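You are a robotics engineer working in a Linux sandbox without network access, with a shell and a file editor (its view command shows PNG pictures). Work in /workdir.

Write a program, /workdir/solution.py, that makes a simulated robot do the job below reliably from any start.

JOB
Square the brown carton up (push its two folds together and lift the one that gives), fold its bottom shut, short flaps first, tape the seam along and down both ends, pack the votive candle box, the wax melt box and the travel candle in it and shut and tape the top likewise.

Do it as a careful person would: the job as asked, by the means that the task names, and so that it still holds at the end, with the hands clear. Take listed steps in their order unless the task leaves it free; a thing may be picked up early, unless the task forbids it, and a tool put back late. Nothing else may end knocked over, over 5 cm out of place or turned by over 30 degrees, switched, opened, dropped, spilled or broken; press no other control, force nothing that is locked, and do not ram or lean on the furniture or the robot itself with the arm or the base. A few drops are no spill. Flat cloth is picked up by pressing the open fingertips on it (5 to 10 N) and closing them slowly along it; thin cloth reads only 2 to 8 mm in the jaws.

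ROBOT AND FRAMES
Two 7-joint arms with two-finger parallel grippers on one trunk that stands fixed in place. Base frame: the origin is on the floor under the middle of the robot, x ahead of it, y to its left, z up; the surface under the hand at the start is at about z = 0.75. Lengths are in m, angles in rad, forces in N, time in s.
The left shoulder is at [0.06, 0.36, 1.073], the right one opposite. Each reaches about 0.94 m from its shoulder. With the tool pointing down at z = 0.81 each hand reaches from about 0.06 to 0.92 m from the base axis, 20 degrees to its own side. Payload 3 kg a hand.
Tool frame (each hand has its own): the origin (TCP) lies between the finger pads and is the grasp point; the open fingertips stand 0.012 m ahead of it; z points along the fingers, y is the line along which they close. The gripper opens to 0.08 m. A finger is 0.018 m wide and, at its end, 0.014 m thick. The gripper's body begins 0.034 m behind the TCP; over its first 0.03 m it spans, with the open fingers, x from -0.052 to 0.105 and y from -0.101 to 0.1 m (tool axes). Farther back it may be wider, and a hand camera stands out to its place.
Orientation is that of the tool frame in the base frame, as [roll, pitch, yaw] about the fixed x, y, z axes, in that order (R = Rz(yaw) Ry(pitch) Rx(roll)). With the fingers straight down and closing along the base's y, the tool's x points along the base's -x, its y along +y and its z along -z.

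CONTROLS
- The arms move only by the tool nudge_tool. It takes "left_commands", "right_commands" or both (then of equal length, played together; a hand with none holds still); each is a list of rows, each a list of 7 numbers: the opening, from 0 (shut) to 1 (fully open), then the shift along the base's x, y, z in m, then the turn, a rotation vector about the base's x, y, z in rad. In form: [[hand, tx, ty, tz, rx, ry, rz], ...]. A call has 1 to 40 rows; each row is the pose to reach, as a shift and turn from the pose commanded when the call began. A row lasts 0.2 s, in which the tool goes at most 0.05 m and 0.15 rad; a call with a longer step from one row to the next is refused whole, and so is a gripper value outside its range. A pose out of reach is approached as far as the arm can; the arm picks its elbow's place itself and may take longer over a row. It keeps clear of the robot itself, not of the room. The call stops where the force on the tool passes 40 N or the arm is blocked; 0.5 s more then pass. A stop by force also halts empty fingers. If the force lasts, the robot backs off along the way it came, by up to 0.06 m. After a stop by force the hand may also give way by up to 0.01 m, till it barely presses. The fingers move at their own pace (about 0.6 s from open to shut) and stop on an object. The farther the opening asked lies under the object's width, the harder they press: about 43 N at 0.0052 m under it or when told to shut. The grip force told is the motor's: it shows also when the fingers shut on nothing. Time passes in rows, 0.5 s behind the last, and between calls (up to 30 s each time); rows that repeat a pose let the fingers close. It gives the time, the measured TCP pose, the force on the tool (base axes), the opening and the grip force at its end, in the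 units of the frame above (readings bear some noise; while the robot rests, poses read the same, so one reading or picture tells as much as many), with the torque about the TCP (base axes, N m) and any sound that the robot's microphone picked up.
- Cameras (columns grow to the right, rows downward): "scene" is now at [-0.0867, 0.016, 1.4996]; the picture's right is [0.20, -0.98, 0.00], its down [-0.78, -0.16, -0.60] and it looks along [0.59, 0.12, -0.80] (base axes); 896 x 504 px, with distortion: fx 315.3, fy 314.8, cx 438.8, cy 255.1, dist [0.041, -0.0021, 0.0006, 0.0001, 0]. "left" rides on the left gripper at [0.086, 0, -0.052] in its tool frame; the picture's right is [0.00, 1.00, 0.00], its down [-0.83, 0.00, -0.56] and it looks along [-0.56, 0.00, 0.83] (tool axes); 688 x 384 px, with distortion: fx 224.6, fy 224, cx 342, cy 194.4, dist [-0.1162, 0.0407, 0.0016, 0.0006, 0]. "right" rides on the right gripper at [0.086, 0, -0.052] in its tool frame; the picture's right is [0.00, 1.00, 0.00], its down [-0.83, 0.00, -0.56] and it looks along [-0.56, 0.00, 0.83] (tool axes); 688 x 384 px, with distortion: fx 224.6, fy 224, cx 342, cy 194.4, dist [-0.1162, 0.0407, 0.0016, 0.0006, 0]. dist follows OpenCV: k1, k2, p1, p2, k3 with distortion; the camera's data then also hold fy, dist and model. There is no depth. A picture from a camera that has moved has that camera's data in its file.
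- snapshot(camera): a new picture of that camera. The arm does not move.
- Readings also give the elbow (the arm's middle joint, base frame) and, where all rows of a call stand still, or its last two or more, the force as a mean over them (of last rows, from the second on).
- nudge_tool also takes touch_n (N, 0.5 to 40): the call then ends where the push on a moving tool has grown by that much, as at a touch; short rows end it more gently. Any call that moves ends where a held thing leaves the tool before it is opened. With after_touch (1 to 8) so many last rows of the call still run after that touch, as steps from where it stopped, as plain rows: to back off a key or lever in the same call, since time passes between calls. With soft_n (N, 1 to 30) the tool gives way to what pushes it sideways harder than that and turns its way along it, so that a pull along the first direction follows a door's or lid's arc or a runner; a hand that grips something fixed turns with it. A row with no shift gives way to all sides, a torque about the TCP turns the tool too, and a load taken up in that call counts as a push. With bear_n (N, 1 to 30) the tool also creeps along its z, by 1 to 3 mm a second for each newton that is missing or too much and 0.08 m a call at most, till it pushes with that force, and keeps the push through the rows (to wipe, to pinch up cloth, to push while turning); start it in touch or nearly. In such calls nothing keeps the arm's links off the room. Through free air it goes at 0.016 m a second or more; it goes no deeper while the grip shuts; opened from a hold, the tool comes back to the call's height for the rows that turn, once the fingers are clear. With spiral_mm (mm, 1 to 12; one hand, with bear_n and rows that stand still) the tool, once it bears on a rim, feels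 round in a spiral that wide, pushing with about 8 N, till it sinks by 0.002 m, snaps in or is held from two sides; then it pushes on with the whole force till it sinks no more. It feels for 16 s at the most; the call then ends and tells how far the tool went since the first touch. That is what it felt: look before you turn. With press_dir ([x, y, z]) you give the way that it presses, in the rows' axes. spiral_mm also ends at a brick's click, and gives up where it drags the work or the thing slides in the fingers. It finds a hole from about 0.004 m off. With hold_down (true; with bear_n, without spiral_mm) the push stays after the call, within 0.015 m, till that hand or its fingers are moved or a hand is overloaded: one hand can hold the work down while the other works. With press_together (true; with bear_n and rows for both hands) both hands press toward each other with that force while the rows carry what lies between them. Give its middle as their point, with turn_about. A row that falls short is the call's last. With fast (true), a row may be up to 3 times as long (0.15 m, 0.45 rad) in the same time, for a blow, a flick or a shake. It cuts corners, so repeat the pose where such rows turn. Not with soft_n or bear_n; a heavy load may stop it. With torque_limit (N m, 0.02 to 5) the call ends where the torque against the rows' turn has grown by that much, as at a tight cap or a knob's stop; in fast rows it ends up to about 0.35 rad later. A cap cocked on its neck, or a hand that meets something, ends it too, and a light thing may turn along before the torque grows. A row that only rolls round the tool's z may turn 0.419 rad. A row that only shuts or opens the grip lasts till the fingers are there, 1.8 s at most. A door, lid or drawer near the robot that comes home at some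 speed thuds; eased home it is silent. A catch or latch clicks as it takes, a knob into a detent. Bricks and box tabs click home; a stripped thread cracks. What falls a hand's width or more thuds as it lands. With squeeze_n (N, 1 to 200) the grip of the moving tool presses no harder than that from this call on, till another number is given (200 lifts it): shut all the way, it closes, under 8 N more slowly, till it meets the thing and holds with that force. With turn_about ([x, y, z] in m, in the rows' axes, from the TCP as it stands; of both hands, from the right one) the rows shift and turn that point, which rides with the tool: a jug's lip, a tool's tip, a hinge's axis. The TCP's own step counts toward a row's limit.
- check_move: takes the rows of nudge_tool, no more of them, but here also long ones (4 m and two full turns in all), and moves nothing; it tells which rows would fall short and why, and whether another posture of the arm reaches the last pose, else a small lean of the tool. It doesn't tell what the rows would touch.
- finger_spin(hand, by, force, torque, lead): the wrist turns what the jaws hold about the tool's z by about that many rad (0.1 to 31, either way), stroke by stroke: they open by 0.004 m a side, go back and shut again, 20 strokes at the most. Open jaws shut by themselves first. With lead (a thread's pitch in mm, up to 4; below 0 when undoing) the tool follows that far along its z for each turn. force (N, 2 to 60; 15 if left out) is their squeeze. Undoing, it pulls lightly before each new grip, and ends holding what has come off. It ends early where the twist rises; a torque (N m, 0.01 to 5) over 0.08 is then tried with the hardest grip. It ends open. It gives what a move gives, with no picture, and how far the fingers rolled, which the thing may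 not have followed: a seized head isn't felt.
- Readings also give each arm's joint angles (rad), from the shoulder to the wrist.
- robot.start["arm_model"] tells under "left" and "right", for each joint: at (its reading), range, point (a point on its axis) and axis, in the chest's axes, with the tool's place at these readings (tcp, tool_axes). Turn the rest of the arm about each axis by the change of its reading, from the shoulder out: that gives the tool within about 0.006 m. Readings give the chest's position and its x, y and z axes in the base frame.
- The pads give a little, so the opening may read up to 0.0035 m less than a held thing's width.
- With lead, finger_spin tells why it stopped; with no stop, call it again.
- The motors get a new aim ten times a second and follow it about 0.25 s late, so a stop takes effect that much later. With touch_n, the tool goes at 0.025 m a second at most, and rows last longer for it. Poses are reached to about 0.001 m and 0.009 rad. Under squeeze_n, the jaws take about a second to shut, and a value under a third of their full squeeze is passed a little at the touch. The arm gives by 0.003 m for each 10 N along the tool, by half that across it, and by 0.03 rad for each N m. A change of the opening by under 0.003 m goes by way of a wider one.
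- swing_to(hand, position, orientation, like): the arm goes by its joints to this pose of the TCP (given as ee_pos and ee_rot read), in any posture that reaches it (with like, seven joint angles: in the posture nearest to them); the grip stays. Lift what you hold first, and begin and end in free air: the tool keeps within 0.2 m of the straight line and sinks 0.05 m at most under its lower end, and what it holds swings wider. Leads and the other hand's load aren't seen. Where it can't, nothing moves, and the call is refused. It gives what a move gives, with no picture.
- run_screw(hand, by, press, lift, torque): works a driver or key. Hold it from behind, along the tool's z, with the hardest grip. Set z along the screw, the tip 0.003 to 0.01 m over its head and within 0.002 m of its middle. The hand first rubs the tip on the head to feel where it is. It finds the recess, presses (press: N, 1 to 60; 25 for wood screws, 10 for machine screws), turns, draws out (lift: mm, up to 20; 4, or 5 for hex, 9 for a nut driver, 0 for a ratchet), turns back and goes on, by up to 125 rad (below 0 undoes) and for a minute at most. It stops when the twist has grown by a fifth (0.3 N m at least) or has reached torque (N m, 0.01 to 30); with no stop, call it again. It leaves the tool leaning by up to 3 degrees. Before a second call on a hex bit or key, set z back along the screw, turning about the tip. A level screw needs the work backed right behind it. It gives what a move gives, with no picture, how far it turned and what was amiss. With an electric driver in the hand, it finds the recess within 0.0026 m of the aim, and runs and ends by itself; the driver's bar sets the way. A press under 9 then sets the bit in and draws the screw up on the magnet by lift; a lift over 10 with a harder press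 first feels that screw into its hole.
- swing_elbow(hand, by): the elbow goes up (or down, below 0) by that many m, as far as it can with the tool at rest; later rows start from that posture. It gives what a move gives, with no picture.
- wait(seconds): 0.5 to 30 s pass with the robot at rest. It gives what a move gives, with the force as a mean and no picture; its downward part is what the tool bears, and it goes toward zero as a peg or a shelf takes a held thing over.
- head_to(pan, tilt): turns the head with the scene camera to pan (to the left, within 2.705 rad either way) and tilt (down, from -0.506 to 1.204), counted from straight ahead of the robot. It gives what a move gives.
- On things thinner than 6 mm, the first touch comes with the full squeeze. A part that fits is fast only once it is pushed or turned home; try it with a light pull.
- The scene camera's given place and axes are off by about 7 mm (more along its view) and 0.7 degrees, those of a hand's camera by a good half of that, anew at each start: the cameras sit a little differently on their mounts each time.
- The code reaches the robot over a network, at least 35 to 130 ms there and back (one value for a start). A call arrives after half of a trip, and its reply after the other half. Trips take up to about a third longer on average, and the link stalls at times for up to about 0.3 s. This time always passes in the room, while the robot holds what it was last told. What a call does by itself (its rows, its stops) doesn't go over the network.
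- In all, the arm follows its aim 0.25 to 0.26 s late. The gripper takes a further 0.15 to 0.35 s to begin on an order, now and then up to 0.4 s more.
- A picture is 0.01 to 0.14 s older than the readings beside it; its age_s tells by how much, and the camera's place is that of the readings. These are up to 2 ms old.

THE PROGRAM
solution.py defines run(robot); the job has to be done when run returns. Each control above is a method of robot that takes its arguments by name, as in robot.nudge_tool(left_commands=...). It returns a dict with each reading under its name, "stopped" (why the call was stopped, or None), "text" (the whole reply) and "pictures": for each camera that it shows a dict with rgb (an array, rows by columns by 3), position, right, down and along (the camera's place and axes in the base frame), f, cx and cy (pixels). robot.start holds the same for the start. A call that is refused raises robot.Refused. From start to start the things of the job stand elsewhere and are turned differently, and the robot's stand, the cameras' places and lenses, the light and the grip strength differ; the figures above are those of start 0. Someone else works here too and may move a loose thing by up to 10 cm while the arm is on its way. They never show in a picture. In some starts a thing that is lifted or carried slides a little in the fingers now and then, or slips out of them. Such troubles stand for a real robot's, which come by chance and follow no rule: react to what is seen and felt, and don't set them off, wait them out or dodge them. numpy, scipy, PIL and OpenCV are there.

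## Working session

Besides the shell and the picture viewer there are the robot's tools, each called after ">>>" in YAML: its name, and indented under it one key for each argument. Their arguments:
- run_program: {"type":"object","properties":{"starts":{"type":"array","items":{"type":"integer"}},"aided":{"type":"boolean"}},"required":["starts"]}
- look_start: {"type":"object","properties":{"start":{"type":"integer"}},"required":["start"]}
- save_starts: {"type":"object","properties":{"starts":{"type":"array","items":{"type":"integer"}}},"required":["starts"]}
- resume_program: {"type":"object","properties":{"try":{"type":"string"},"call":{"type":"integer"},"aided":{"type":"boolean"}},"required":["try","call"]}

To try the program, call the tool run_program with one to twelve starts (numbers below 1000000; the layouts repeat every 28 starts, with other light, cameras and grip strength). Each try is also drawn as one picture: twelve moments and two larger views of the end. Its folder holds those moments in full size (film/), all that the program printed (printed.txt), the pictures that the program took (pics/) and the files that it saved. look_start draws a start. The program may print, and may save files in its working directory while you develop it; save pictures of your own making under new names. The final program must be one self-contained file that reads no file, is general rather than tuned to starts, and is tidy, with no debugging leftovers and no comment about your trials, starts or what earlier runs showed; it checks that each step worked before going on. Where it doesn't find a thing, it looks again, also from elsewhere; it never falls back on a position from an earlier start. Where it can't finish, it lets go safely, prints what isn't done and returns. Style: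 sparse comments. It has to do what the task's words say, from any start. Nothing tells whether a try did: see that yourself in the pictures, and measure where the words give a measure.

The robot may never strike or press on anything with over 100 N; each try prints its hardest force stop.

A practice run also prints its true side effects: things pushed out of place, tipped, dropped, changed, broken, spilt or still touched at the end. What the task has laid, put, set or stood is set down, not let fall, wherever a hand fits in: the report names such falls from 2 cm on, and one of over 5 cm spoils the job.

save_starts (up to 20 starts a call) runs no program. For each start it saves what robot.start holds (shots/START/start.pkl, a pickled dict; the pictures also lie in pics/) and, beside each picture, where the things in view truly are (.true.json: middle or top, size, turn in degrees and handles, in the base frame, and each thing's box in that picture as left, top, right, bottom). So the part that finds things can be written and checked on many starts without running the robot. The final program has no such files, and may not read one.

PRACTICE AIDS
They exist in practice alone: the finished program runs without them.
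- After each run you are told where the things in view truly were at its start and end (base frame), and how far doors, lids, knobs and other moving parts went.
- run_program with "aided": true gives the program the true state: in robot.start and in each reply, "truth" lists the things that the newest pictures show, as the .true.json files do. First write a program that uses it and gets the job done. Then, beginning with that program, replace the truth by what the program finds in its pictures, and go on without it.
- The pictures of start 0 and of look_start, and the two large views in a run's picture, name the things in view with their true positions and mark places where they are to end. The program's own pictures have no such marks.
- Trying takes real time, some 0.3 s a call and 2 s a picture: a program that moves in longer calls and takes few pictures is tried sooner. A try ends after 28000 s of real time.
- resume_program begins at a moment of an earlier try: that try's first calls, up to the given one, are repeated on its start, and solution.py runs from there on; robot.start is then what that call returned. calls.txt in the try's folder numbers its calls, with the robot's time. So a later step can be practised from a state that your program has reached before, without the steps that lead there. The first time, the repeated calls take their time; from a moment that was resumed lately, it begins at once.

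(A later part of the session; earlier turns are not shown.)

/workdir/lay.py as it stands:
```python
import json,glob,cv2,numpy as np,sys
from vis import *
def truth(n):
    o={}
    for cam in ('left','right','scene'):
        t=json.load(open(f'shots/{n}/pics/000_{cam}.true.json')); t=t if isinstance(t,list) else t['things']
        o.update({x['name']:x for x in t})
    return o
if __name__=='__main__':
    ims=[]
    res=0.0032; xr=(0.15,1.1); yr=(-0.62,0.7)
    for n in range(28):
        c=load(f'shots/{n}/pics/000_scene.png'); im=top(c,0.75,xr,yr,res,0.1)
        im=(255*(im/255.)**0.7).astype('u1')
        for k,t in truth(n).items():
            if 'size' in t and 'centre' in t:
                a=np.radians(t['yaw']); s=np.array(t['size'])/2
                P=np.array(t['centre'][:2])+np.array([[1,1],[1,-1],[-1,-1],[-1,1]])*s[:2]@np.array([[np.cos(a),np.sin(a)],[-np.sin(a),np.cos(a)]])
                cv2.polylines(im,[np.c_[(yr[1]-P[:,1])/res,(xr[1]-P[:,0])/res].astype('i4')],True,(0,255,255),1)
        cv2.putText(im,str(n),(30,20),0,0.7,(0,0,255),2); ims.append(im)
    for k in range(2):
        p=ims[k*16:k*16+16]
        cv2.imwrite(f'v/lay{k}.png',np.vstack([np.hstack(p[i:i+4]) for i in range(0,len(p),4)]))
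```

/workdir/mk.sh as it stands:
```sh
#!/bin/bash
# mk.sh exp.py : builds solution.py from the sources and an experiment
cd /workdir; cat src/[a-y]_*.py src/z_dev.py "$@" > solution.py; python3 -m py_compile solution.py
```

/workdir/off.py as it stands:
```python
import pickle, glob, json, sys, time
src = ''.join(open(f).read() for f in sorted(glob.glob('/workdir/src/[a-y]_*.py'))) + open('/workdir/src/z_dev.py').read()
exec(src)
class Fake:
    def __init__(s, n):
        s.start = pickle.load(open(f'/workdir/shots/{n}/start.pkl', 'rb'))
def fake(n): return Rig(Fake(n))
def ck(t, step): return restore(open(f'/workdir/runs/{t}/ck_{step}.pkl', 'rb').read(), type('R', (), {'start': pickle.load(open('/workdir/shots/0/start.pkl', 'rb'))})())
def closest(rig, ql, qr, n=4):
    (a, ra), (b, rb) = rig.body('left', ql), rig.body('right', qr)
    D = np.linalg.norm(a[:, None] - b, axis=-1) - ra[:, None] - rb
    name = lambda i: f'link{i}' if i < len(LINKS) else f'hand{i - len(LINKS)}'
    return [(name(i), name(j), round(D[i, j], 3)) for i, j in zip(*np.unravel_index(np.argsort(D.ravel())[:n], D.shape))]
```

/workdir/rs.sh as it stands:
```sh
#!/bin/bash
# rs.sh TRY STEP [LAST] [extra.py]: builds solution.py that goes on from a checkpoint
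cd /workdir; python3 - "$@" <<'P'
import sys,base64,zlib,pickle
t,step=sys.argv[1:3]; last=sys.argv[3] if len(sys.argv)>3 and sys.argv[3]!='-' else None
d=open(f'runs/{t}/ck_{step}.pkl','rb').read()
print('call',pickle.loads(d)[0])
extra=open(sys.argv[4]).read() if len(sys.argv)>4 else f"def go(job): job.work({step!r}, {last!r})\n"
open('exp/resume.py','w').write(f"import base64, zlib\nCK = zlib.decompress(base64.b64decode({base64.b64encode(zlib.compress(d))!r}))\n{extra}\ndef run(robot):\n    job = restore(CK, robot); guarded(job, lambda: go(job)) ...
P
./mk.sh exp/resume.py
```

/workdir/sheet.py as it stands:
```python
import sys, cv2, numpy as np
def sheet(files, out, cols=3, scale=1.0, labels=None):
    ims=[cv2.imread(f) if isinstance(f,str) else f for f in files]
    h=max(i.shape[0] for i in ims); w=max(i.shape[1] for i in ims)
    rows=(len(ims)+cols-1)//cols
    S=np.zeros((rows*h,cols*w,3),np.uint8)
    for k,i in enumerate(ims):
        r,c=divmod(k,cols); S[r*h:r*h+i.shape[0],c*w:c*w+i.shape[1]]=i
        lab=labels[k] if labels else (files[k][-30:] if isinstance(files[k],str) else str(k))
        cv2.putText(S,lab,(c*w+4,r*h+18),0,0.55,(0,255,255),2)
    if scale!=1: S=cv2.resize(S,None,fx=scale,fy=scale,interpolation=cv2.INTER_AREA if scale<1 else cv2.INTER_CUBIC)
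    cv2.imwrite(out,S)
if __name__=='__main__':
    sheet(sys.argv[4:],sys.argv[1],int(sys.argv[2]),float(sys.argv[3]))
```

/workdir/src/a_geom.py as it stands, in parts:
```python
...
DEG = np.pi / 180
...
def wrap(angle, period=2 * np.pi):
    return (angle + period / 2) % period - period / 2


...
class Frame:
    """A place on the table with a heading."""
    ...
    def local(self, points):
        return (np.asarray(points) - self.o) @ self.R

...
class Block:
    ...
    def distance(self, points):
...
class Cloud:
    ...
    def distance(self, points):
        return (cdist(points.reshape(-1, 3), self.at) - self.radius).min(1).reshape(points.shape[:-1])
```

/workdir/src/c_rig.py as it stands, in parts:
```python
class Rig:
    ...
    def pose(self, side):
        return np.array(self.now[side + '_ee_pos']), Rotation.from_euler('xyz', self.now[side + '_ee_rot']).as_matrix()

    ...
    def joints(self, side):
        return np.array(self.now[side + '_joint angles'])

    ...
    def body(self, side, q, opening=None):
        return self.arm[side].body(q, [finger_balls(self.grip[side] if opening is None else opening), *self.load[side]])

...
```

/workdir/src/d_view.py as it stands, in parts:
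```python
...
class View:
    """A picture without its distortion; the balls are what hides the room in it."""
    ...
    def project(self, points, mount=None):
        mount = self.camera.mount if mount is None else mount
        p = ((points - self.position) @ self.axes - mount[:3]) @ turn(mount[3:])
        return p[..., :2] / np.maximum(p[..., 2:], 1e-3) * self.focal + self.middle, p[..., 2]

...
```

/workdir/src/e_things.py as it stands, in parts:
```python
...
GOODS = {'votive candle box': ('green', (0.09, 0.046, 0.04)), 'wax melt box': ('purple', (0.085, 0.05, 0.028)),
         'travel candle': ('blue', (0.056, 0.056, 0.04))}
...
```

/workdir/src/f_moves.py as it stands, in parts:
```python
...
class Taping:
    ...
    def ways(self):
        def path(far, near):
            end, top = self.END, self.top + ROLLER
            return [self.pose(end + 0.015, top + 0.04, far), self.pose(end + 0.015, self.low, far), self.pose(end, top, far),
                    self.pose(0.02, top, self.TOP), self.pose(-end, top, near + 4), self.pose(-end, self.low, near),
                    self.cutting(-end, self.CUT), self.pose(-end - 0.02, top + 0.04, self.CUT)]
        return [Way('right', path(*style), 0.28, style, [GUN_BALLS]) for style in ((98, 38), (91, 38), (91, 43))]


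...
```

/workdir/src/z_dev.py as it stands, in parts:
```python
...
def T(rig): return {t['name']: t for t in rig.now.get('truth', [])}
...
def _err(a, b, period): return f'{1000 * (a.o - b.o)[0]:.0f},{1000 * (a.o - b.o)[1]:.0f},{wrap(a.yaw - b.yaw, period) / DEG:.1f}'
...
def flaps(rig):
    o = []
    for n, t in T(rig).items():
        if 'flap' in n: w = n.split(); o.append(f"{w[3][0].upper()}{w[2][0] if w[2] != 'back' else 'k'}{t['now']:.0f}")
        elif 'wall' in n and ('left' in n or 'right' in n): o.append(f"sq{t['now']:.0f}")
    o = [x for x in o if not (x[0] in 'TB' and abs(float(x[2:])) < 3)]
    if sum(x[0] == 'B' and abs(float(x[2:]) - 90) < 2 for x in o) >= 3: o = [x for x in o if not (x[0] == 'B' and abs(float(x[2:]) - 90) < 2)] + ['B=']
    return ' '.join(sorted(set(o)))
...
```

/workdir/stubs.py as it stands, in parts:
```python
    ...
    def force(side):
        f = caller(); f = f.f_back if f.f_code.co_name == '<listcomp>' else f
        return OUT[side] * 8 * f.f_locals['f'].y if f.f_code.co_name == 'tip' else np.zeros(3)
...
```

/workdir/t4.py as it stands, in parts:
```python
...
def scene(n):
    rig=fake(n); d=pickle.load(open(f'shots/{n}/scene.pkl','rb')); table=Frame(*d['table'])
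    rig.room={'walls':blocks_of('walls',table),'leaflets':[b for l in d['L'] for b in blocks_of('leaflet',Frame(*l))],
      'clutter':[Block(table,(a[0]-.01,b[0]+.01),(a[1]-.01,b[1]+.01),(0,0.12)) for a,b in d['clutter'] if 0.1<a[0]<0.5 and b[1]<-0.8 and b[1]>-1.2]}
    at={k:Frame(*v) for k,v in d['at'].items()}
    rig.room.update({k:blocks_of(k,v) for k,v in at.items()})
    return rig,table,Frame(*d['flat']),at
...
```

```bash
cd /workdir && sed -i "s/path(\*style), 0.28, style/path(*style), 0.0, style/" src/f_moves.py && cat >> src/z_dev.py <<'E'
JOB = []
def drift(rig):
    t = T(rig); W = [t.get('brown carton' + k) for k in ('', ' back wall', ' left wall', ' right wall')]
    P = [(np.array(a['centre']), np.array(b['centre'])) for a, b in (W[:2], W[2:]) if a and b]
    if not P or not JOB or JOB[0].eyes.carton is None: return ''
    d = max((b - a for a, b in P), key=lambda d: np.hypot(*d[:2]) * (1 + 9 * (np.linalg.norm(d) > 0.17)))
    return '@' + _err(Frame(*((P[0][0] + P[0][1]) / 2)[:2], np.arctan2(d[1], d[0])), JOB[0].eyes.carton, np.pi / 2)
def state(rig, tag=''):
    F = lambda v: ','.join(f'{x:.0f}' for x in v + 0.0).replace('-0', '0')
    print(round(rig.now['t']), tag, 'L', F(rig.force('left')), 'R', F(rig.force('right')), flaps(rig), drift(rig))
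_checkpoint = checkpoint
def checkpoint(job, name):
    JOB[:] = [job]; _checkpoint(job, name)
E
./rs.sh 047_start1 shut1; cat v/dry0.txt v/dry1.txt
```

```text
call 88
layout 7
   plan site (0.5100, 0.0850, 3.0) turning (0.5100, 0.0850, 3.0)
   lay flat (0.4836, 0.0853, 4.8) to (0.4836, 0.0853, 4.8)
   votive   AUDIT 150 left limit 1.07 agility 0.43 ['votive candle box -0.009']
   wax   AUDIT 163 left limit 0.31 agility 0.18 ['wax melt box -0.009']
   travel   LOW 172 left 0.11 [ 1.88  1.69  0.83 -0.02  1.98  1.4 ]
   travel   AUDIT 172 left limit 0.56 agility 0.33 ['walls -0.001']
   travel   AUDIT 176 left limit 0.59 agility 0.30 ['travel candle -0.009']
   travel   AUDIT 177 left limit 0.53 agility 0.31 ['walls -0.005']
   ok, swings 18
   50s
layout 25
   plan site (0.4950, 0.0850, 3.0) turning (0.4950, 0.0850, 3.0)
   lay flat (0.5340, 0.1196, -3.0) to (0.5340, 0.1196, -3.0)
   FAILED votive there is no room on the table <lambda>:1836 pack:1803 park:1517 parking:1304 cheapest:1219
   37s
layout 0
   plan site (0.4650, 0.1150, 3.0) turning (0.4650, 0.1150, 3.0)
   lay flat (0.5144, 0.0330, -14.1) to (0.4658, 0.1000, 0.0)
   square   LOW 18 right -0.28 [ 2.21  1.57 -0.38  0.62  1.99  1.02]
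   FAILED square the right hand cannot reach its place square:1574 enter:415 reach:423
   20s
layout 2
   plan site (0.4950, 0.0700, 3.0) turning (0.4950, 0.0700, 3.0)
   lay flat (0.4823, 0.0526, 14.0) to (0.4800, 0.0692, 8.0)
   lay park votive candle box (0.4834, 0.3254, 9.3) (0.5177, 0.3201, 9.3)
   lay   AUDIT 6 left limit 0.40 agility 0.24 ['votive candle box -0.009']
   votive   AUDIT 165 left limit 0.52 agility 0.27 ['votive candle box -0.009']
   wax   AUDIT 178 left limit 0.90 agility 0.39 ['wax melt box -0.009']
   travel   AUDIT 193 left limit 0.88 agility 0.35 ['travel candle -0.009']
   ok, swings 18
   52s
layout 4
   plan site (0.5850, 0.0850, 3.0) turning (0.5850, 0.0850, 3.0)
   lay flat (0.6638, 0.2149, 97.6) to (0.5968, 0.1457, 0.0)
   lay park votive candle box (0.6129, 0.3860, 156.9) (0.6879, 0.3965, 156.9)
   lay   AUDIT 6 left limit 0.87 agility 0.39 ['votive candle box -0.009']
   lay park wax melt box (0.5034, 0.3692, 57.1) (0.5081, 0.4180, 57.1)
   lay   AUDIT 15 left limit 0.53 agility 0.27 ['wax melt box -0.009']
   lay   AUDIT 30 apart -0.004
   lay   AUDIT 31 apart -0.023
   lay   AUDIT 32 apart -0.012
   tape1   AUDIT 134 apart -0.017
   tape1   AUDIT 140 apart -0.025
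   back1   AUDIT 141 apart -0.002
   votive   AUDIT 189 left limit 0.91 agility 0.41 ['votive candle box -0.009']
   wax   AUDIT 204 left limit 0.52 agility 0.25 ['wax melt box -0.009']
   travel   AUDIT 217 left limit 0.58 agility 0.20 ['travel candle -0.009']
   tape2   AUDIT 284 apart -0.012
   tape2   AUDIT 285 apart -0.041
   tape2   AUDIT 291 apart -0.046
   back2   AUDIT 292 apart -0.030
   ok, swings 21
   59s
layout 1
   plan site (0.5100, 0.0850, 3.0) turning (0.5100, 0.0850, 3.0)
   lay flat (0.4629, 0.1029, -17.1) to (0.5100, 0.0850, -8.0)
   votive   LOW 158 left 0.46 [2.81 2.34 0.3  0.42 1.99 1.41]
   votive   AUDIT 162 left limit 0.87 agility 0.40 ['votive candle box -0.009']
   wax   AUDIT 175 left limit 1.00 agility 0.43 ['wax melt box -0.009']
   travel   AUDIT 188 left limit 0.41 agility 0.24 ['travel candle -0.009']
   ok, swings 20
   52s
layout 5
   plan site (0.4800, 0.0850, 3.0) turning (0.4800, 0.0850, 3.0)
   lay flat (0.4746, 0.1606, -22.2) to (0.5092, 0.1015, 16.0)
   votive   LOW 159 left 0.25 [1.6  2.76 0.12 0.46 1.97 0.65]
   votive   AUDIT 164 left limit 0.36 agility 0.21 ['votive candle box -0.009']
   wax   AUDIT 181 right limit 0.66 agility 0.24 ['wax melt box -0.009']
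   travel   AUDIT 195 left limit 0.66 agility 0.32 ['travel candle -0.009']
   ok, swings 26
   56s
layout 6
   plan site (0.5100, 0.0850, 3.0) turning (0.5100, 0.0850, 3.0)
   lay flat (0.5418, 0.0831, -39.4) to (0.4958, 0.0692, -8.0)
   votive   AUDIT 163 left limit 0.36 agility 0.50 ['votive candle box -0.009']
   wax   AUDIT 179 left limit 0.81 agility 0.38 ['wax melt box -0.009']
   travel   AUDIT 192 left limit 0.56 agility 0.30 ['travel candle -0.009']
   ok, swings 23
   53s
layout 8
   plan site (0.5700, 0.0550, 3.0) turning (0.5700, 0.0550, 3.0)
   lay flat (0.6438, 0.1233, -30.6) to (0.5984, 0.0865, 0.0)
   votive   AUDIT 158 left limit 0.58 agility 0.28 ['votive candle box -0.009']
   wax   AUDIT 171 left limit 0.76 agility 0.34 ['wax melt box -0.009']
   travel   AUDIT 184 left limit 0.93 agility 0.37 ['travel candle -0.009']
   tape2   AUDIT 253 apart -0.003
   tape2   AUDIT 254 apart -0.047
   tape2   AUDIT 255 apart -0.006
   tape2   AUDIT 256 apart -0.005
   tape2   AUDIT 257 apart -0.002
   tape2   AUDIT 260 apart -0.056
   back2   AUDIT 261 apart -0.033
   ok, swings 18
   49s
layout 9
   plan site (0.4650, 0.1000, 3.0) turning (0.4650, 0.1000, 3.0)
   lay flat (0.4394, 0.0890, 0.4) to (0.4950, 0.1016, 0.0)
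   spread   AUDIT 144 apart -0.004
   votive   AUDIT 154 left limit 0.23 agility 0.16 ['votive candle box -0.009']
   wax   LOW 163 left 0.23 [0.15 2.26 0.51 1.39 1.92 0.64]
   wax   AUDIT 169 left limit 0.14 agility 0.41 ['wax melt box -0.009']
   travel   AUDIT 185 left limit 0.88 agility 0.41 ['travel candle -0.009']
   ok, swings 20
   68s
```

>>> resume_program:
  try: "047_start1"
  call: 88
  aided: true

```text
start 1: the program ran to its end; ended at 445 s after 130 calls; force stops 1, the hardest at 40 N; side effects: none; picture: runs/049_start1/film.png
truly, at the start (base frame, m): brown carton middle [0.488, 0.174, 0.752], turned -107.0 degrees; votive candle box middle [0.606, 0.507, 0.77], turned -119.0 degrees; brown carton inside top [0.448, 0.187, 0.823], turned -107.0 degrees; wax melt box middle [0.657, 0.397, 0.764], turned 9.0 degrees; travel candle middle [0.49, 0.347, 0.77], turned -142.0 degrees; brown carton back wall middle [0.446, 0.04, 0.761], turned to 178.0 degrees (shut 90.0, open 0.0); brown carton back bottom flap middle [0.366, 0.065, 0.761], turned to 0.0 degrees (shut 90.0, open 0.0); brown carton back top flap middle [0.526, 0.016, 0.761], turned to 0.0 degrees (shut 90.0, open 0.0); brown carton front bottom flap middle [0.408, 0.199, 0.752], turned to 0.0 degrees (shut 90.0, open 0.0); brown carton left bottom flap middle [0.42, 0.227, 0.758], turned to 0.0 degrees (shut 90.0, open 0.0); brown carton left wall middle [0.497, 0.203, 0.758], turned to 2.0 degrees (shut 90.0, open 0.0); brown carton front top flap middle [0.568, 0.149, 0.752], turned to 0.0 degrees (shut 90.0, open 0.0); brown carton left top flap middle [0.573, 0.179, 0.758], turned to 0.0 degrees (shut 90.0, open 0.0); red tape gun middle [0.541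, -0.163, 0.779], turned -7.0 degrees
truly, at the end (base frame, m): brown carton middle [0.515, -0.032, 0.8], turned -178.0 degrees; votive candle box middle [0.606, 0.507, 0.77], turned -119.0 degrees; brown carton inside top [0.513, 0.039, 0.758], turned -178.0 degrees; wax melt box middle [0.657, 0.397, 0.764], turned 9.0 degrees; travel candle middle [0.49, 0.347, 0.77], turned -142.0 degrees; brown carton front top flap middle [0.515, -0.059, 0.872], turned to -47.1 degrees (shut 90.0, open 0.0); brown carton right top flap middle [0.408, 0.036, 0.88], turned to 0.0 degrees (shut 90.0, open 0.0); brown carton left top flap middle [0.611, 0.042, 0.88], turned to 0.0 degrees (shut 90.0, open 0.0); red tape gun middle [0.539, -0.167, 0.779], turned -8.0 degrees; brown carton back top flap middle [0.503, 0.137, 0.872], turned to -47.0 degrees (shut 90.0, open 0.0); brown carton right wall middle [0.408, 0.036, 0.8], turned to 87.3 degrees (shut 90.0, open 0.0); brown carton left wall middle [0.611, 0.042, 0.8], turned to 87.3 degrees (shut 90.0, open 0.0); brown carton front bottom flap middle [0.514, 0.003, 0.752], turned to 90.1 degrees (shut 90.0, open 0.0); brown carton back wall middle [0.504, 0.111, 0.8], turned to 92.7 degrees (shut 90.0, open 0.0); brown carton right bottom flap middle [0.443, 0.039, 0.756], turned to 89.8 degrees (shut 90.0, open 0.0); brown carton left bottom flap middle [0.576, 0.04, 0.756], turned to 89.8 degrees (shut 90.0, open 0.0)
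truly, parts that move: brown carton back wall turns from 90 (shut) to 0 (open) degrees: 178 at the start, 45 to 178 on the way, 92.7 at the end; brown carton back bottom flap turns from 90 (shut) to 0 (open) degrees: 0 at the start, -1.5 to 90.3 on the way, 90.1 at the end; brown carton back top flap turns from 90 (shut) to 0 (open) degrees: 0 at the start, -93.6 to 4.7 on the way, -47 at the end; brown carton front bottom flap turns from 90 (shut) to 0 (open) degrees: 0 at the start, -1.8 to 90.4 on the way, 90.1 at the end; brown carton left bottom flap turns from 90 (shut) to 0 (open) degrees: 0 at the start, 0 to 106.4 on the way, 89.8 at the end; brown carton left wall turns from 90 (shut) to 0 (open) degrees: 2 at the start, 2 to 135 on the way, 87.3 at the end; brown carton front top flap turns from 90 (shut) to 0 (open) degrees: 0 at the start, -93.7 to 3.3 on the way, -47.1 at the end; brown carton left top flap turns from 90 (shut) to 0 (open) degrees: 0 at the start, 0 to 0 on the way, 0 at the end
233 right shut L -1,0,-1 R -2,0,10 B= sq87 @4,-0,-2.3
250 left shut L 0,-2,4 R 0,2,8 B= sq87 @4,1,-2.3
253 seam held L -1,-2,15 R 0,1,0 B= sq87 @4,1,-2.3
== gun1 call 109 t 253
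259 SEE tape (0.5017, -0.1797, 352.3) err -9,2,0.3 [tape n185 a0.92 f0.89]
269 gun 0.0220 36.6 L -1,0,15 R 0,0,-5 B= sq87 @4,1,-2.3
== tape1 call 121 t 269
280 behind (91, 43) L 0,-1,16 R 0,0,-5 B= sq87 @4,1,-2.3
283 far wall 0.0017 rest [-0.1  0.  -3.9] L 0,0,15 R 4,0,-4 B= sq87 @4,1,-2.3
288 top -0.0040 rips 3 L -2,-1,15 R 7,1,2 B= sq87 @4,1,-2.3
292 middle rips 5 L -1,0,15 R 1,0,8 B= sq87 @4,1,-2.3
300 pinned L -3,0,11 R 1,-1,8 B= sq87 @4,0,-2.3
314 rounded L -2,-1,10 R 0,0,-4 B= sq87 @4,-0,-2.3
317 near wall 0.0070 L 0,-1,10 R -5,0,-4 B= sq87 @5,-0,-2.3
320 down rips 14 L 1,0,10 R -4,1,-3 B= sq87 @6,-0,-1.9
  TEXT 322 ['heard: snap']
322 cut 52 True L 0,0,9 R -4,-1,-4 B= sq87 @6,-0,-1.9
  TEXT 326 ['the left forearm leant on something, up to 10 N']
== back1 call 150 t 326
  TEXT 329 ['the left forearm leant on something, up to 8 N']
336 SEE tape (0.5000, -0.1787, 352.4) err -9,1,0.4 [tape n184 a0.91 f0.87]
342 SEE inverted (0.5179, 0.0432, 2.3) err -3,0,0.0 v 3 87 87 89 90 [inve n306 a0.75 f0.71] B= sq87
== tip1 call 163 t 342
364 clasped -0.0045 [(55, 52), (55, 52)] L -1,8,2 R 0,-7,0 B= sq87 @4,0,-0.3
369 carried L 0,6,0 R 0,-6,-1 B= sq87 @-8,-3,1.3
370 set down L 0,9,2 R 0,-7,4 B= sq87 @-7,-3,1.3
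383 SEE side (0.5093, 0.0435, 3.1) err -1,-2,-0.9 v -3 -1 2 -5 2 [side n222 a0.74 f0.56] B= sq87
== tip2 call 183 t 383
402 clasped -0.0016 [(62, 52), (62, 52)] L -1,7,1 R 1,-7,-2 B= Tf3 sq87 @3,-2,-1.9
407 carried L -1,5,-1 R 1,-4,-1 B= Tk5 sq87 @1,-5,0.1
408 set down L -2,6,0 R 1,-6,3 B= Tk5 sq87 @1,-4,0.9
421 SEE upright (0.5087, 0.0388, 2.0) err -1,1,0.3 v -2 2 4 1 0 [upri n300 a0.84 f0.76] B= sq87
== home call 201 t 421
== spread call 201 t 421
438 SEE upright (0.5075, 0.0395, 2.0) err -2,-0,0.3 v -2 -46 -49 0 0 [upri n329 a0.85 f0.74] B= Tf-47 Tk-47 sq87
== votive call 211 t 438
438 SEE voti (0.6035, 0.5086, 59.5) err -3,2,-1.5 [voti n43 a0.91 f0.91]
  LOW 438 left 0.17 [2.84 2.35 0.19 0.01 1.99 1.37]
  AUDIT 438 left limit 0.55 agility 0.38 ['walls -0.004']
  STOP 444.7 stopped in row 19 (left hand): the force on the tool passed its limit at 40 N (the readings are from after the [('left', array([ 0.0008, -0.0107,  0.0087]))]
Not done: a move was stopped
<lambda>:2017 go:2014 work:1849 <lambda>:1836 pack:1804 pick:1493 enter:415 reach:426 glide:456 go:334 
== end call 218 t 445
```

```bash
cd /workdir && head -12 runs/049_start1/printed.txt; grep table runs/047_start1/printed.txt; ls runs/049_start1/pics/*.png | tail -30 | xargs -n1 basename | tr '\n' ' '; cat > t6.py <<'E'
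from sim import *
job=ck('049_start1','end'); rig=job.rig
print(rig.pose('left'), rig.joints('left'))
at,r=rig.body('left',rig.joints('left')); L=job.eyes.table.local(at)
for b in rig.room['walls']:
    d=b.distance(at)-r; k=d.argsort()[:3]; print(k, d[k], L[k])
job=ck('049_start1','back1'); rig=job.rig
print(closest(rig,rig.joints('left'),rig.joints('right')), rig.joints('left'))
E
OMP_NUM_THREADS=1 python3 t6.py; python3 sheet.py v/a.png 2 1 $(ls runs/049_start1/pics/*.png | tail -3) $(ls runs/049_start1/film/*.png | tail -1)
```

```text
== shut1 call 88 t 203
217 held L 0,0,4 R -1,1,0 Bl92 Br92 sq87 @4,-3,-2.7
223 right 45 L 0,0,5 R 1,0,5 Bf47 Bl92 Br91 sq87 @4,-3,-2.3
227 right 90 L 0,0,0 R -7,0,22 B= sq87 @4,-1,-2.3
233 right shut L -1,0,-1 R -2,0,10 B= sq87 @4,-0,-2.3
250 left shut L 0,-2,4 R 0,2,8 B= sq87 @4,1,-2.3
253 seam held L -1,-2,15 R 0,1,0 B= sq87 @4,1,-2.3
== gun1 call 109 t 253
259 SEE tape (0.5017, -0.1797, 352.3) err -9,2,0.3 [tape n185 a0.92 f0.89]
269 gun 0.0220 36.6 L -1,0,15 R 0,0,-5 B= sq87 @4,1,-2.3
== tape1 call 121 t 269
280 behind (91, 43) L 0,-1,16 R 0,0,-5 B= sq87 @4,1,-2.3
table (0.3000, 0.6409, -0.5) leaflets [(0.6959, -0.6346, -0.5), (0.7688, 0.1240, 2.5)] clutter [(0.37, -0.87, 0.64, -0.51), (0.41, -0.48, 0.6, -0.38)]
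110_right.png 139_right.png 140_scene.png 144_right.png 147_right.png 181_right.png 187_right.png 188_scene.png 191_scene.png 192_left.png 193_right.png 213_scene.png 214_left.png 215_right.png 232_scene.png 233_left.png 234_right.png 242_scene.png 243_left.png 244_right.png 245_scene.png 246_left.png 247_right.png 249_scene.png 250_left.png 251_right.png (array([0.6043, 0.4979, 0.8937]), array([[-0.5053, -0.8627, -0.0213],
       [-0.862 ,  0.5035,  0.0577],
       [-0.039 ,  0.0475, -0.9981]])) [-0.363  0.3    0.126  2.171 -0.155  0.686  0.92 ]
[26 27 28] [0.0799 0.0817 0.0923] [[ 0.2354 -0.1029  0.2039]
 [ 0.2361 -0.1047  0.2358]
 [ 0.3244 -0.1123  0.2004]]
[26 27 29] [0.0104 0.0117 0.0231] [[ 0.2354 -0.1029  0.2039]
 [ 0.2361 -0.1047  0.2358]
 [ 0.3247 -0.1131  0.2154]]
[15 14 17] [0.2987 0.2994 0.3224] [[ 0.3783 -0.186   0.228 ]
 [ 0.3776 -0.1842  0.1961]
 [ 0.3546 -0.1725  0.2293]]
[('link6', 'hand38', 0.004), ('link5', 'hand38', 0.012), ('link6', 'hand39', 0.026), ('link7', 'hand38', 0.039)] [-1.424 -0.93   1.511  2.299  1.716  1.611 -2.154]
```

View /workdir/v/a.png

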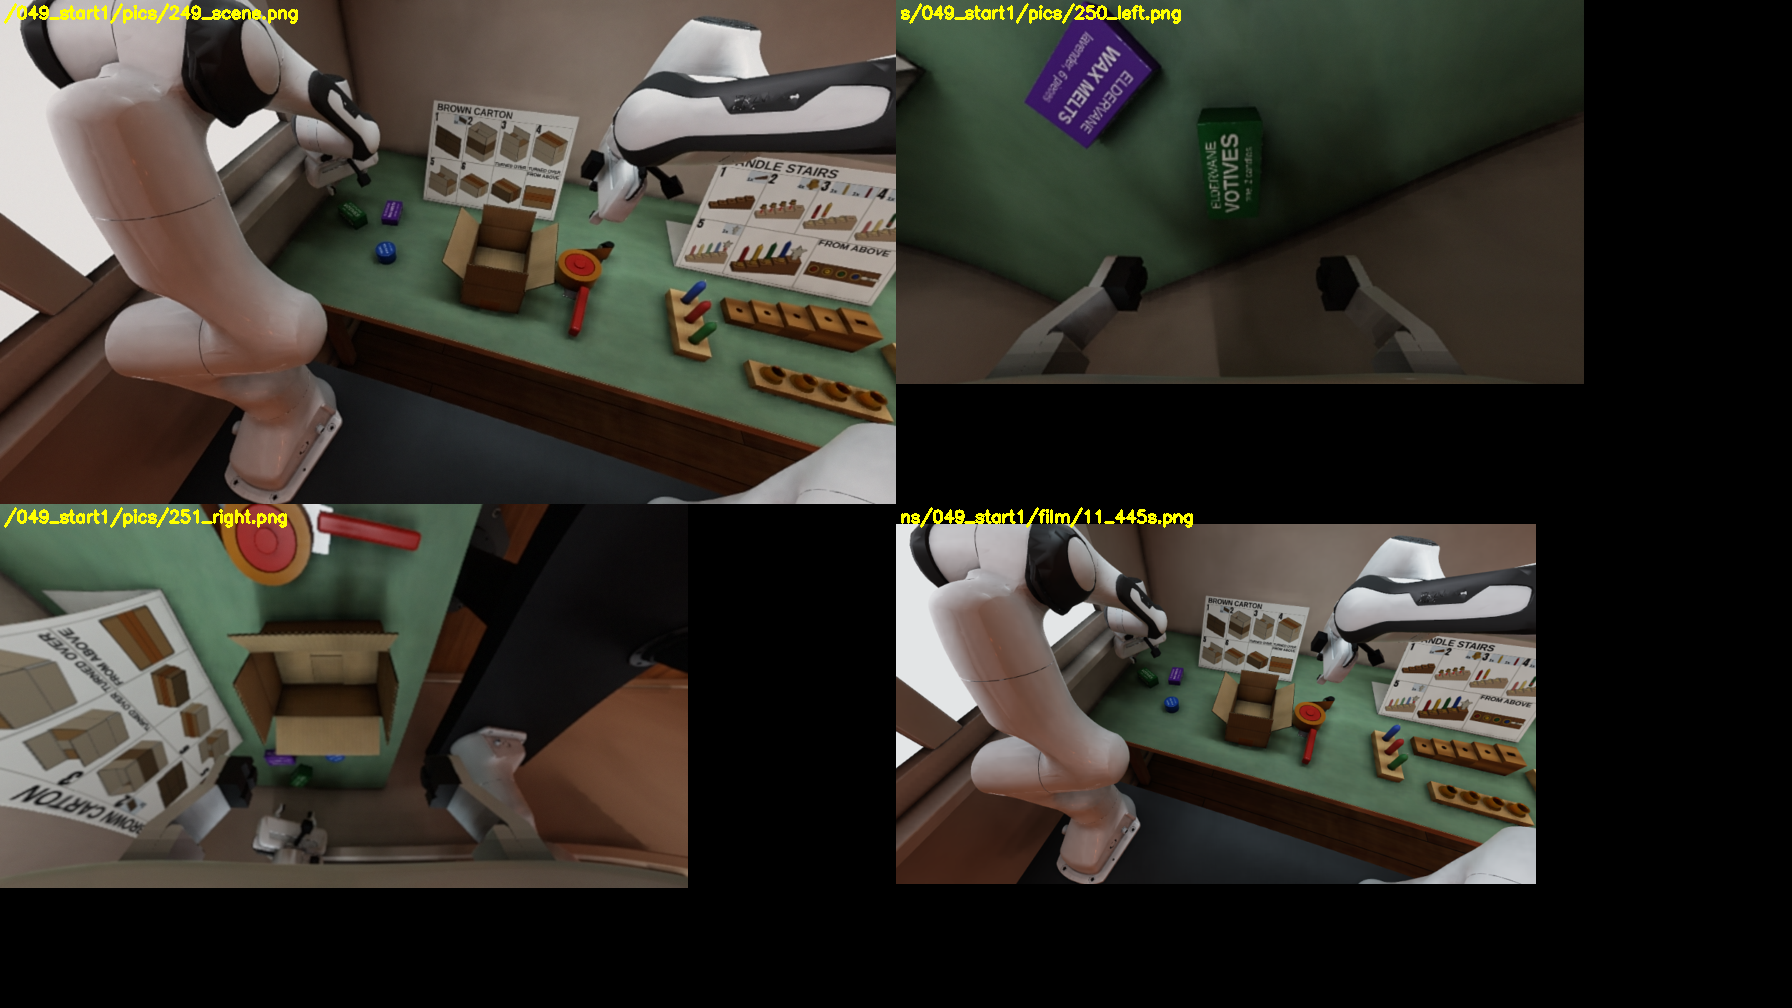

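```bash
cd /workdir && cat tv.py | head -20; cat > t6.py <<'E'
from sim import *
from PIL import Image
def load(path, cam):
    d=json.load(open(path+'.json')); d['rgb']=np.array(Image.open(path+'.png').convert('RGB')); return View(cam,d)
if __name__=='__main__':
  job=ck('049_start1','end'); e=job.eyes; t=e.table; out=[]
  for n,c in (('249_scene','scene'),('251_right','right'),('244_right','right'),('215_right','right')):
    v=load('runs/049_start1/pics/'+n,e.cameras[c]); im=cv2.resize(v.rgb.clip(0,255).astype(np.uint8),None,fx=3,fy=3,interpolation=cv2.INTER_CUBIC)
    im=(255*(im/255)**0.7).astype(np.uint8)
    for (y,z),col in (((0,0),(255,0,0)),((-0.07,0.21),(0,255,0)),((-0.07,0.26),(0,0,255)),((0,0.21),(255,255,0))):
        for x in np.arange(-0.3,0.8,0.02):
            a,d=v.project(t.at(x,y,z))
            if d>0.05: cv2.circle(im,tuple((a*3+1).astype(int)),2,col,-1)
    out.append(im[200:900,400:1300] if c=='scene' else im[452:1152,500:1400])
  Image.fromarray(np.vstack([np.hstack(out[:2]),np.hstack(out[2:])])).save('v/a.png')
E
OMP_NUM_THREADS=1 python3 t6.py
```

```text
from off import *
from lay import truth
import time
def views_of(rig):
    cams={n:Camera(n) for n in ('scene','left','right')}
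    balls={s:list(zip(*[np.squeeze(x) for x in rig.arm[s].body(rig.joints(s)[None])])) for s in SIDES}
    return cams,[View(cams[n],rig.now['pictures'][n],[b for s in SIDES if s!=n for b in balls[s]]) for n in cams]
def draw(view,fits):
    im=np.clip(view.rgb[:,:,::-1],0,255).astype('u1').copy(); im[~view.clear]//=2
    for m,state in fits:
        for p in view.outline(m.placed(state))[1]: cv2.circle(im,tuple(np.rint(p).astype(int).tolist()),0,(0,255,255),-1)
    return im
def true_flat(T):
    i=T['brown carton inside']; a=i['yaw']*DEG
    if 'brown carton back wall' in T and 'brown carton left wall' in T:
        C=np.array(T['brown carton back wall']['pivot']); B=np.array(T['brown carton left wall']['pivot']); ax=np.array(T['brown carton back wall']['axis'])
        d=(C-B)[:2]; d/=np.linalg.norm(d); c=(C[:2]-d*0.17+B[:2]+d*0.03)/2; return Frame(*c,np.arctan2(d[1],d[0])+np.pi/2)
if __name__=='__main__':
  for n in map(int,sys.argv[1:]):
    rig=fake(n); T=truth(n); t0=time.time(); cams,V=views_of(rig)
```

View /workdir/v/a.png

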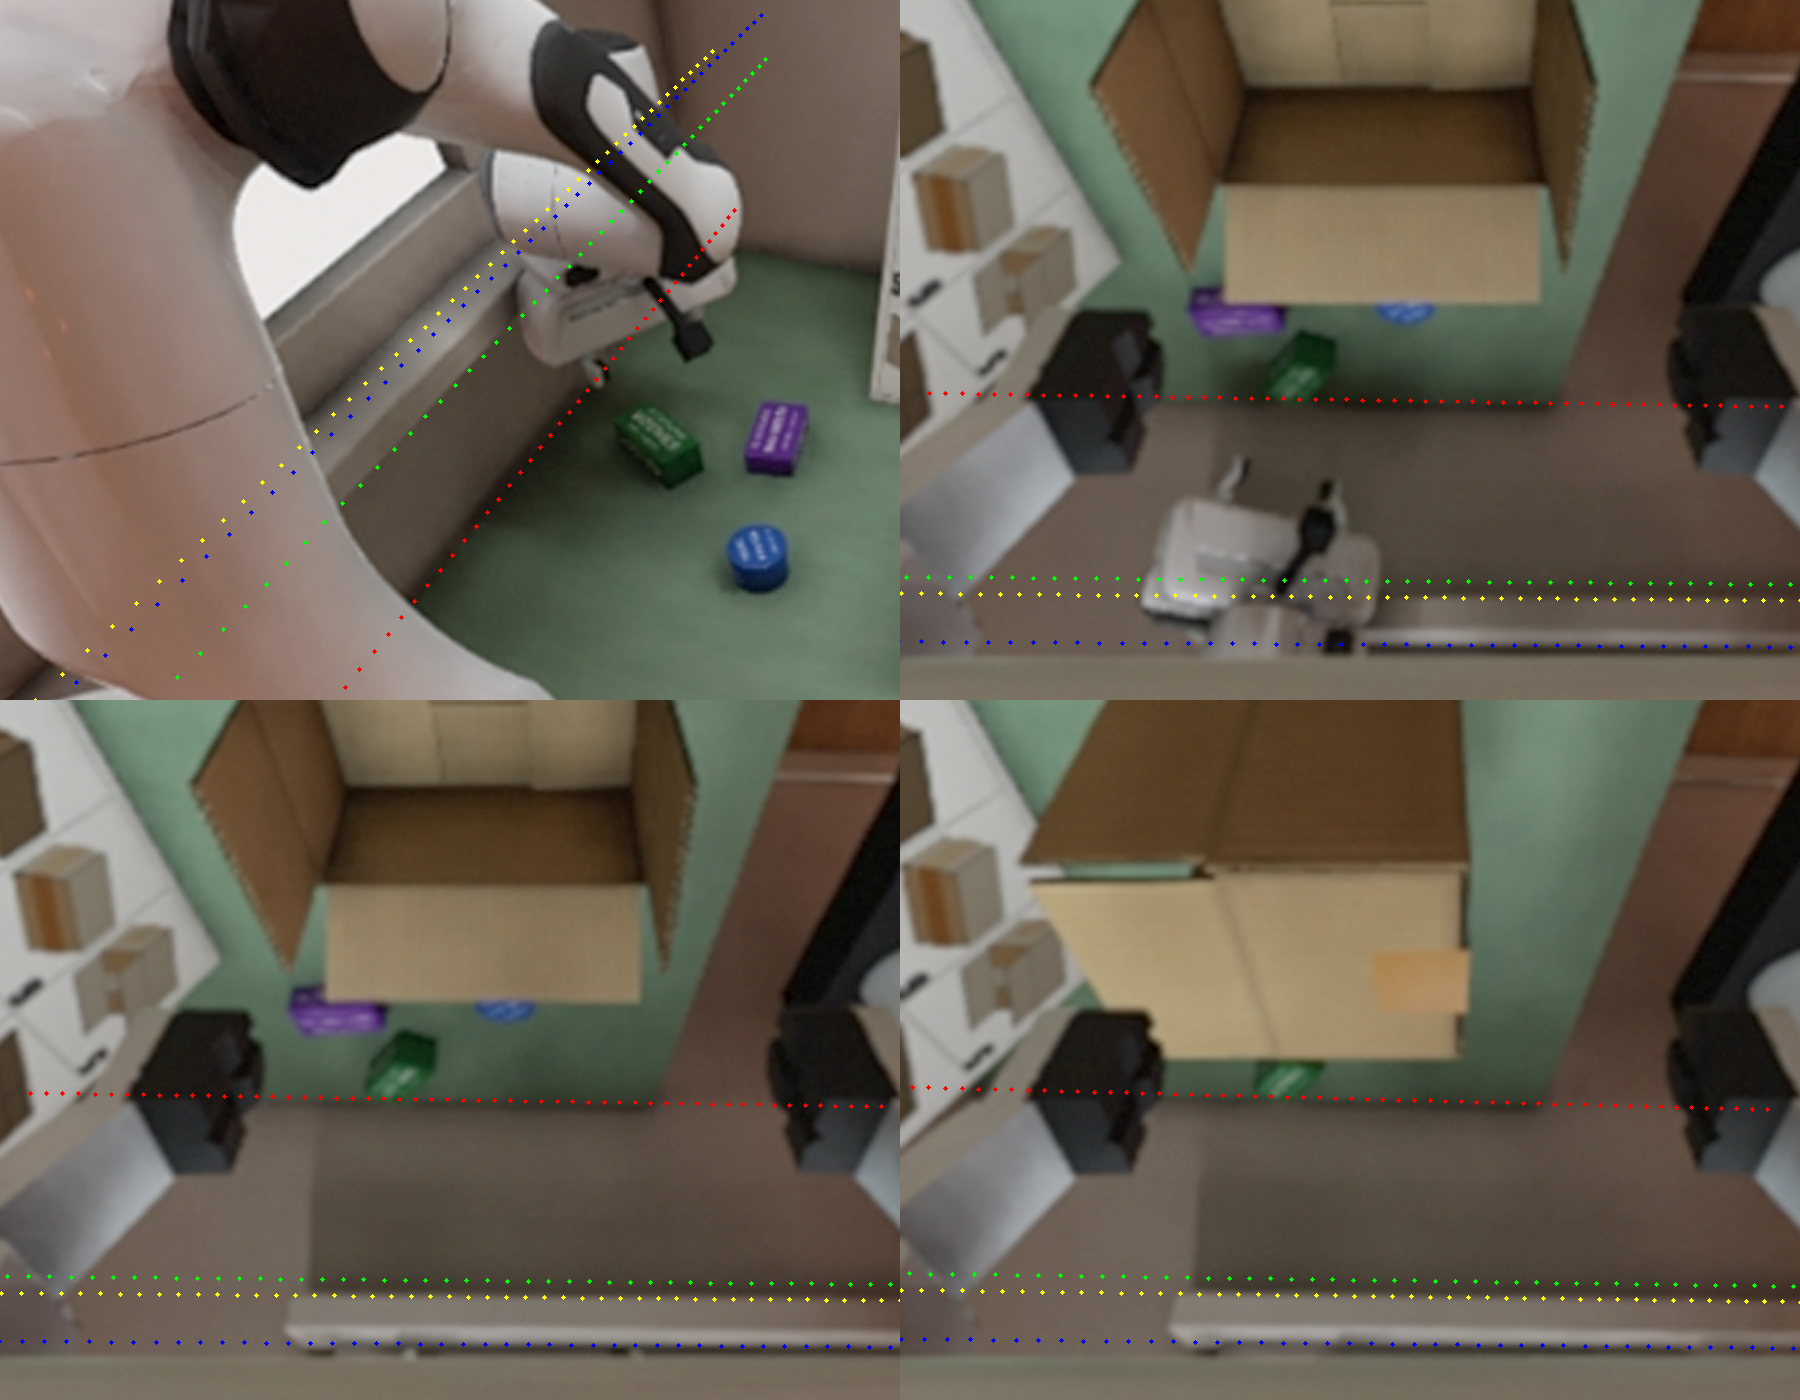

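```bash
cd /workdir && cat > t7.py <<'E'
from t4 import *
for n in range(28):
    rig,table,flat,at=scene(n)
    print(n,f'tab {table.yaw/DEG:.0f}',*[f"{k[0]}({table.local(at[k].o)[0]:.2f},{table.local(at[k].o)[1]:.3f},{wrap(at[k].yaw-table.yaw,np.pi)/DEG*('box' in k):.0f})" for k in GOODS], 'gun',at['tape gun'])
E
OMP_NUM_THREADS=1 python3 t7.py
```

```text
0 tab -0 v(0.25,-0.240,33) w(0.10,-0.224,22) t(0.37,-0.302,0) gun (0.4056, -0.2299, -0.4)
1 tab -0 v(0.30,-0.134,62) w(0.36,-0.245,10) t(0.19,-0.295,0) gun (0.5005, -0.1802, 352.7)
2 tab 0 v(0.14,-0.314,9) w(0.27,-0.206,-42) t(0.41,-0.171,0) gun (0.5601, -0.1769, 7.7)
3 tab -46 v(0.05,-0.265,-86) w(0.14,-0.154,23) t(0.24,-0.206,0) gun (0.4303, -0.6542, 312.0)
4 tab -0 v(0.16,-0.251,-23) w(0.05,-0.269,58) t(0.38,-0.218,0) gun (0.6262, -0.1146, -3.5)
5 tab 1 v(0.20,-0.127,68) w(0.09,-0.288,-89) t(0.31,-0.212,-0) gun (0.4253, -0.1840, 11.2)
6 tab 0 v(0.12,-0.168,-66) w(0.30,-0.273,1) t(0.23,-0.179,0) gun (0.4895, -0.2381, 13.8)
7 tab 0 v(0.32,-0.265,16) w(0.09,-0.278,-28) t(0.18,-0.155,0) gun (0.6210, -0.2344, -0.2)
8 tab -0 v(0.07,-0.204,74) w(0.32,-0.288,40) t(0.28,-0.164,-0) gun (0.6244, -0.1864, 4.5)
9 tab 0 v(0.17,-0.200,58) w(0.08,-0.142,-87) t(0.37,-0.192,0) gun (0.4262, -0.2352, 5.3)
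10 tab 0 v(0.23,-0.260,-86) w(0.16,-0.100,-65) t(0.31,-0.151,-0) gun (0.4072, -0.1302, -3.3)
11 tab -1 v(0.25,-0.243,-27) w(0.12,-0.255,-84) t(0.27,-0.145,-0) gun (0.4723, -0.1067, 2.4)
12 tab 0 v(0.13,-0.267,87) w(0.20,-0.116,69) t(0.40,-0.185,0) gun (0.4483, -0.1424, 5.6)
13 tab -44 v(0.23,-0.240,0) w(0.09,-0.080,-73) t(0.22,-0.090,0) gun (0.3957, -0.6092, 310.8)
14 tab 0 v(0.25,-0.227,-86) w(0.13,-0.253,84) t(0.39,-0.286,0) gun (0.5285, -0.1402, 12.8)
15 tab -0 v(0.26,-0.147,-63) w(0.15,-0.164,86) t(0.39,-0.231,-0) gun (0.4427, -0.2262, 9.5)
16 tab 0 v(0.20,-0.231,46) w(0.08,-0.230,65) t(0.34,-0.268,0) gun (0.5657, -0.2673, 344.2)
17 tab 0 v(0.11,-0.253,-66) w(0.29,-0.292,5) t(0.21,-0.182,-0) gun (0.5008, -0.1716, 5.9)
18 tab 0 v(0.23,-0.134,-45) w(0.07,-0.255,-77) t(0.20,-0.230,-0) gun (0.4383, -0.0634, 13.1)
19 tab 0 v(0.21,-0.166,-66) w(0.13,-0.149,-85) t(0.25,-0.298,-0) gun (0.6230, -0.1873, 4.8)
20 tab 0 v(0.21,-0.216,77) w(0.12,-0.223,-57) t(0.35,-0.181,-0) gun (0.5299, -0.1189, 0.0)
21 tab 0 v(0.12,-0.149,-70) w(0.07,-0.307,16) t(0.37,-0.161,0) gun (0.5577, -0.1708, 12.9)
22 tab -46 v(0.14,-0.256,69) w(0.05,-0.275,88) t(0.13,-0.137,0) gun (0.3912, -0.5644, 332.2)
23 tab 0 v(0.27,-0.157,14) w(0.08,-0.272,37) t(0.37,-0.272,-0) gun (0.5093, -0.1394, 18.1)
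24 tab -0 v(0.23,-0.252,-2) w(0.14,-0.130,86) t(0.27,-0.110,0) gun (0.5374, -0.1728, 4.1)
25 tab 0 v(0.23,-0.127,-10) w(0.19,-0.268,-36) t(0.08,-0.294,-0) gun (0.6368, -0.2005, -3.4)
26 tab -1 v(0.22,-0.265,-85) w(0.08,-0.296,87) t(0.24,-0.139,0) gun (0.5354, -0.1467, 347.5)
27 tab 0 v(0.18,-0.170,-40) w(0.08,-0.232,66) t(0.29,-0.184,0) gun (0.5176, -0.2237, 5.3)
```

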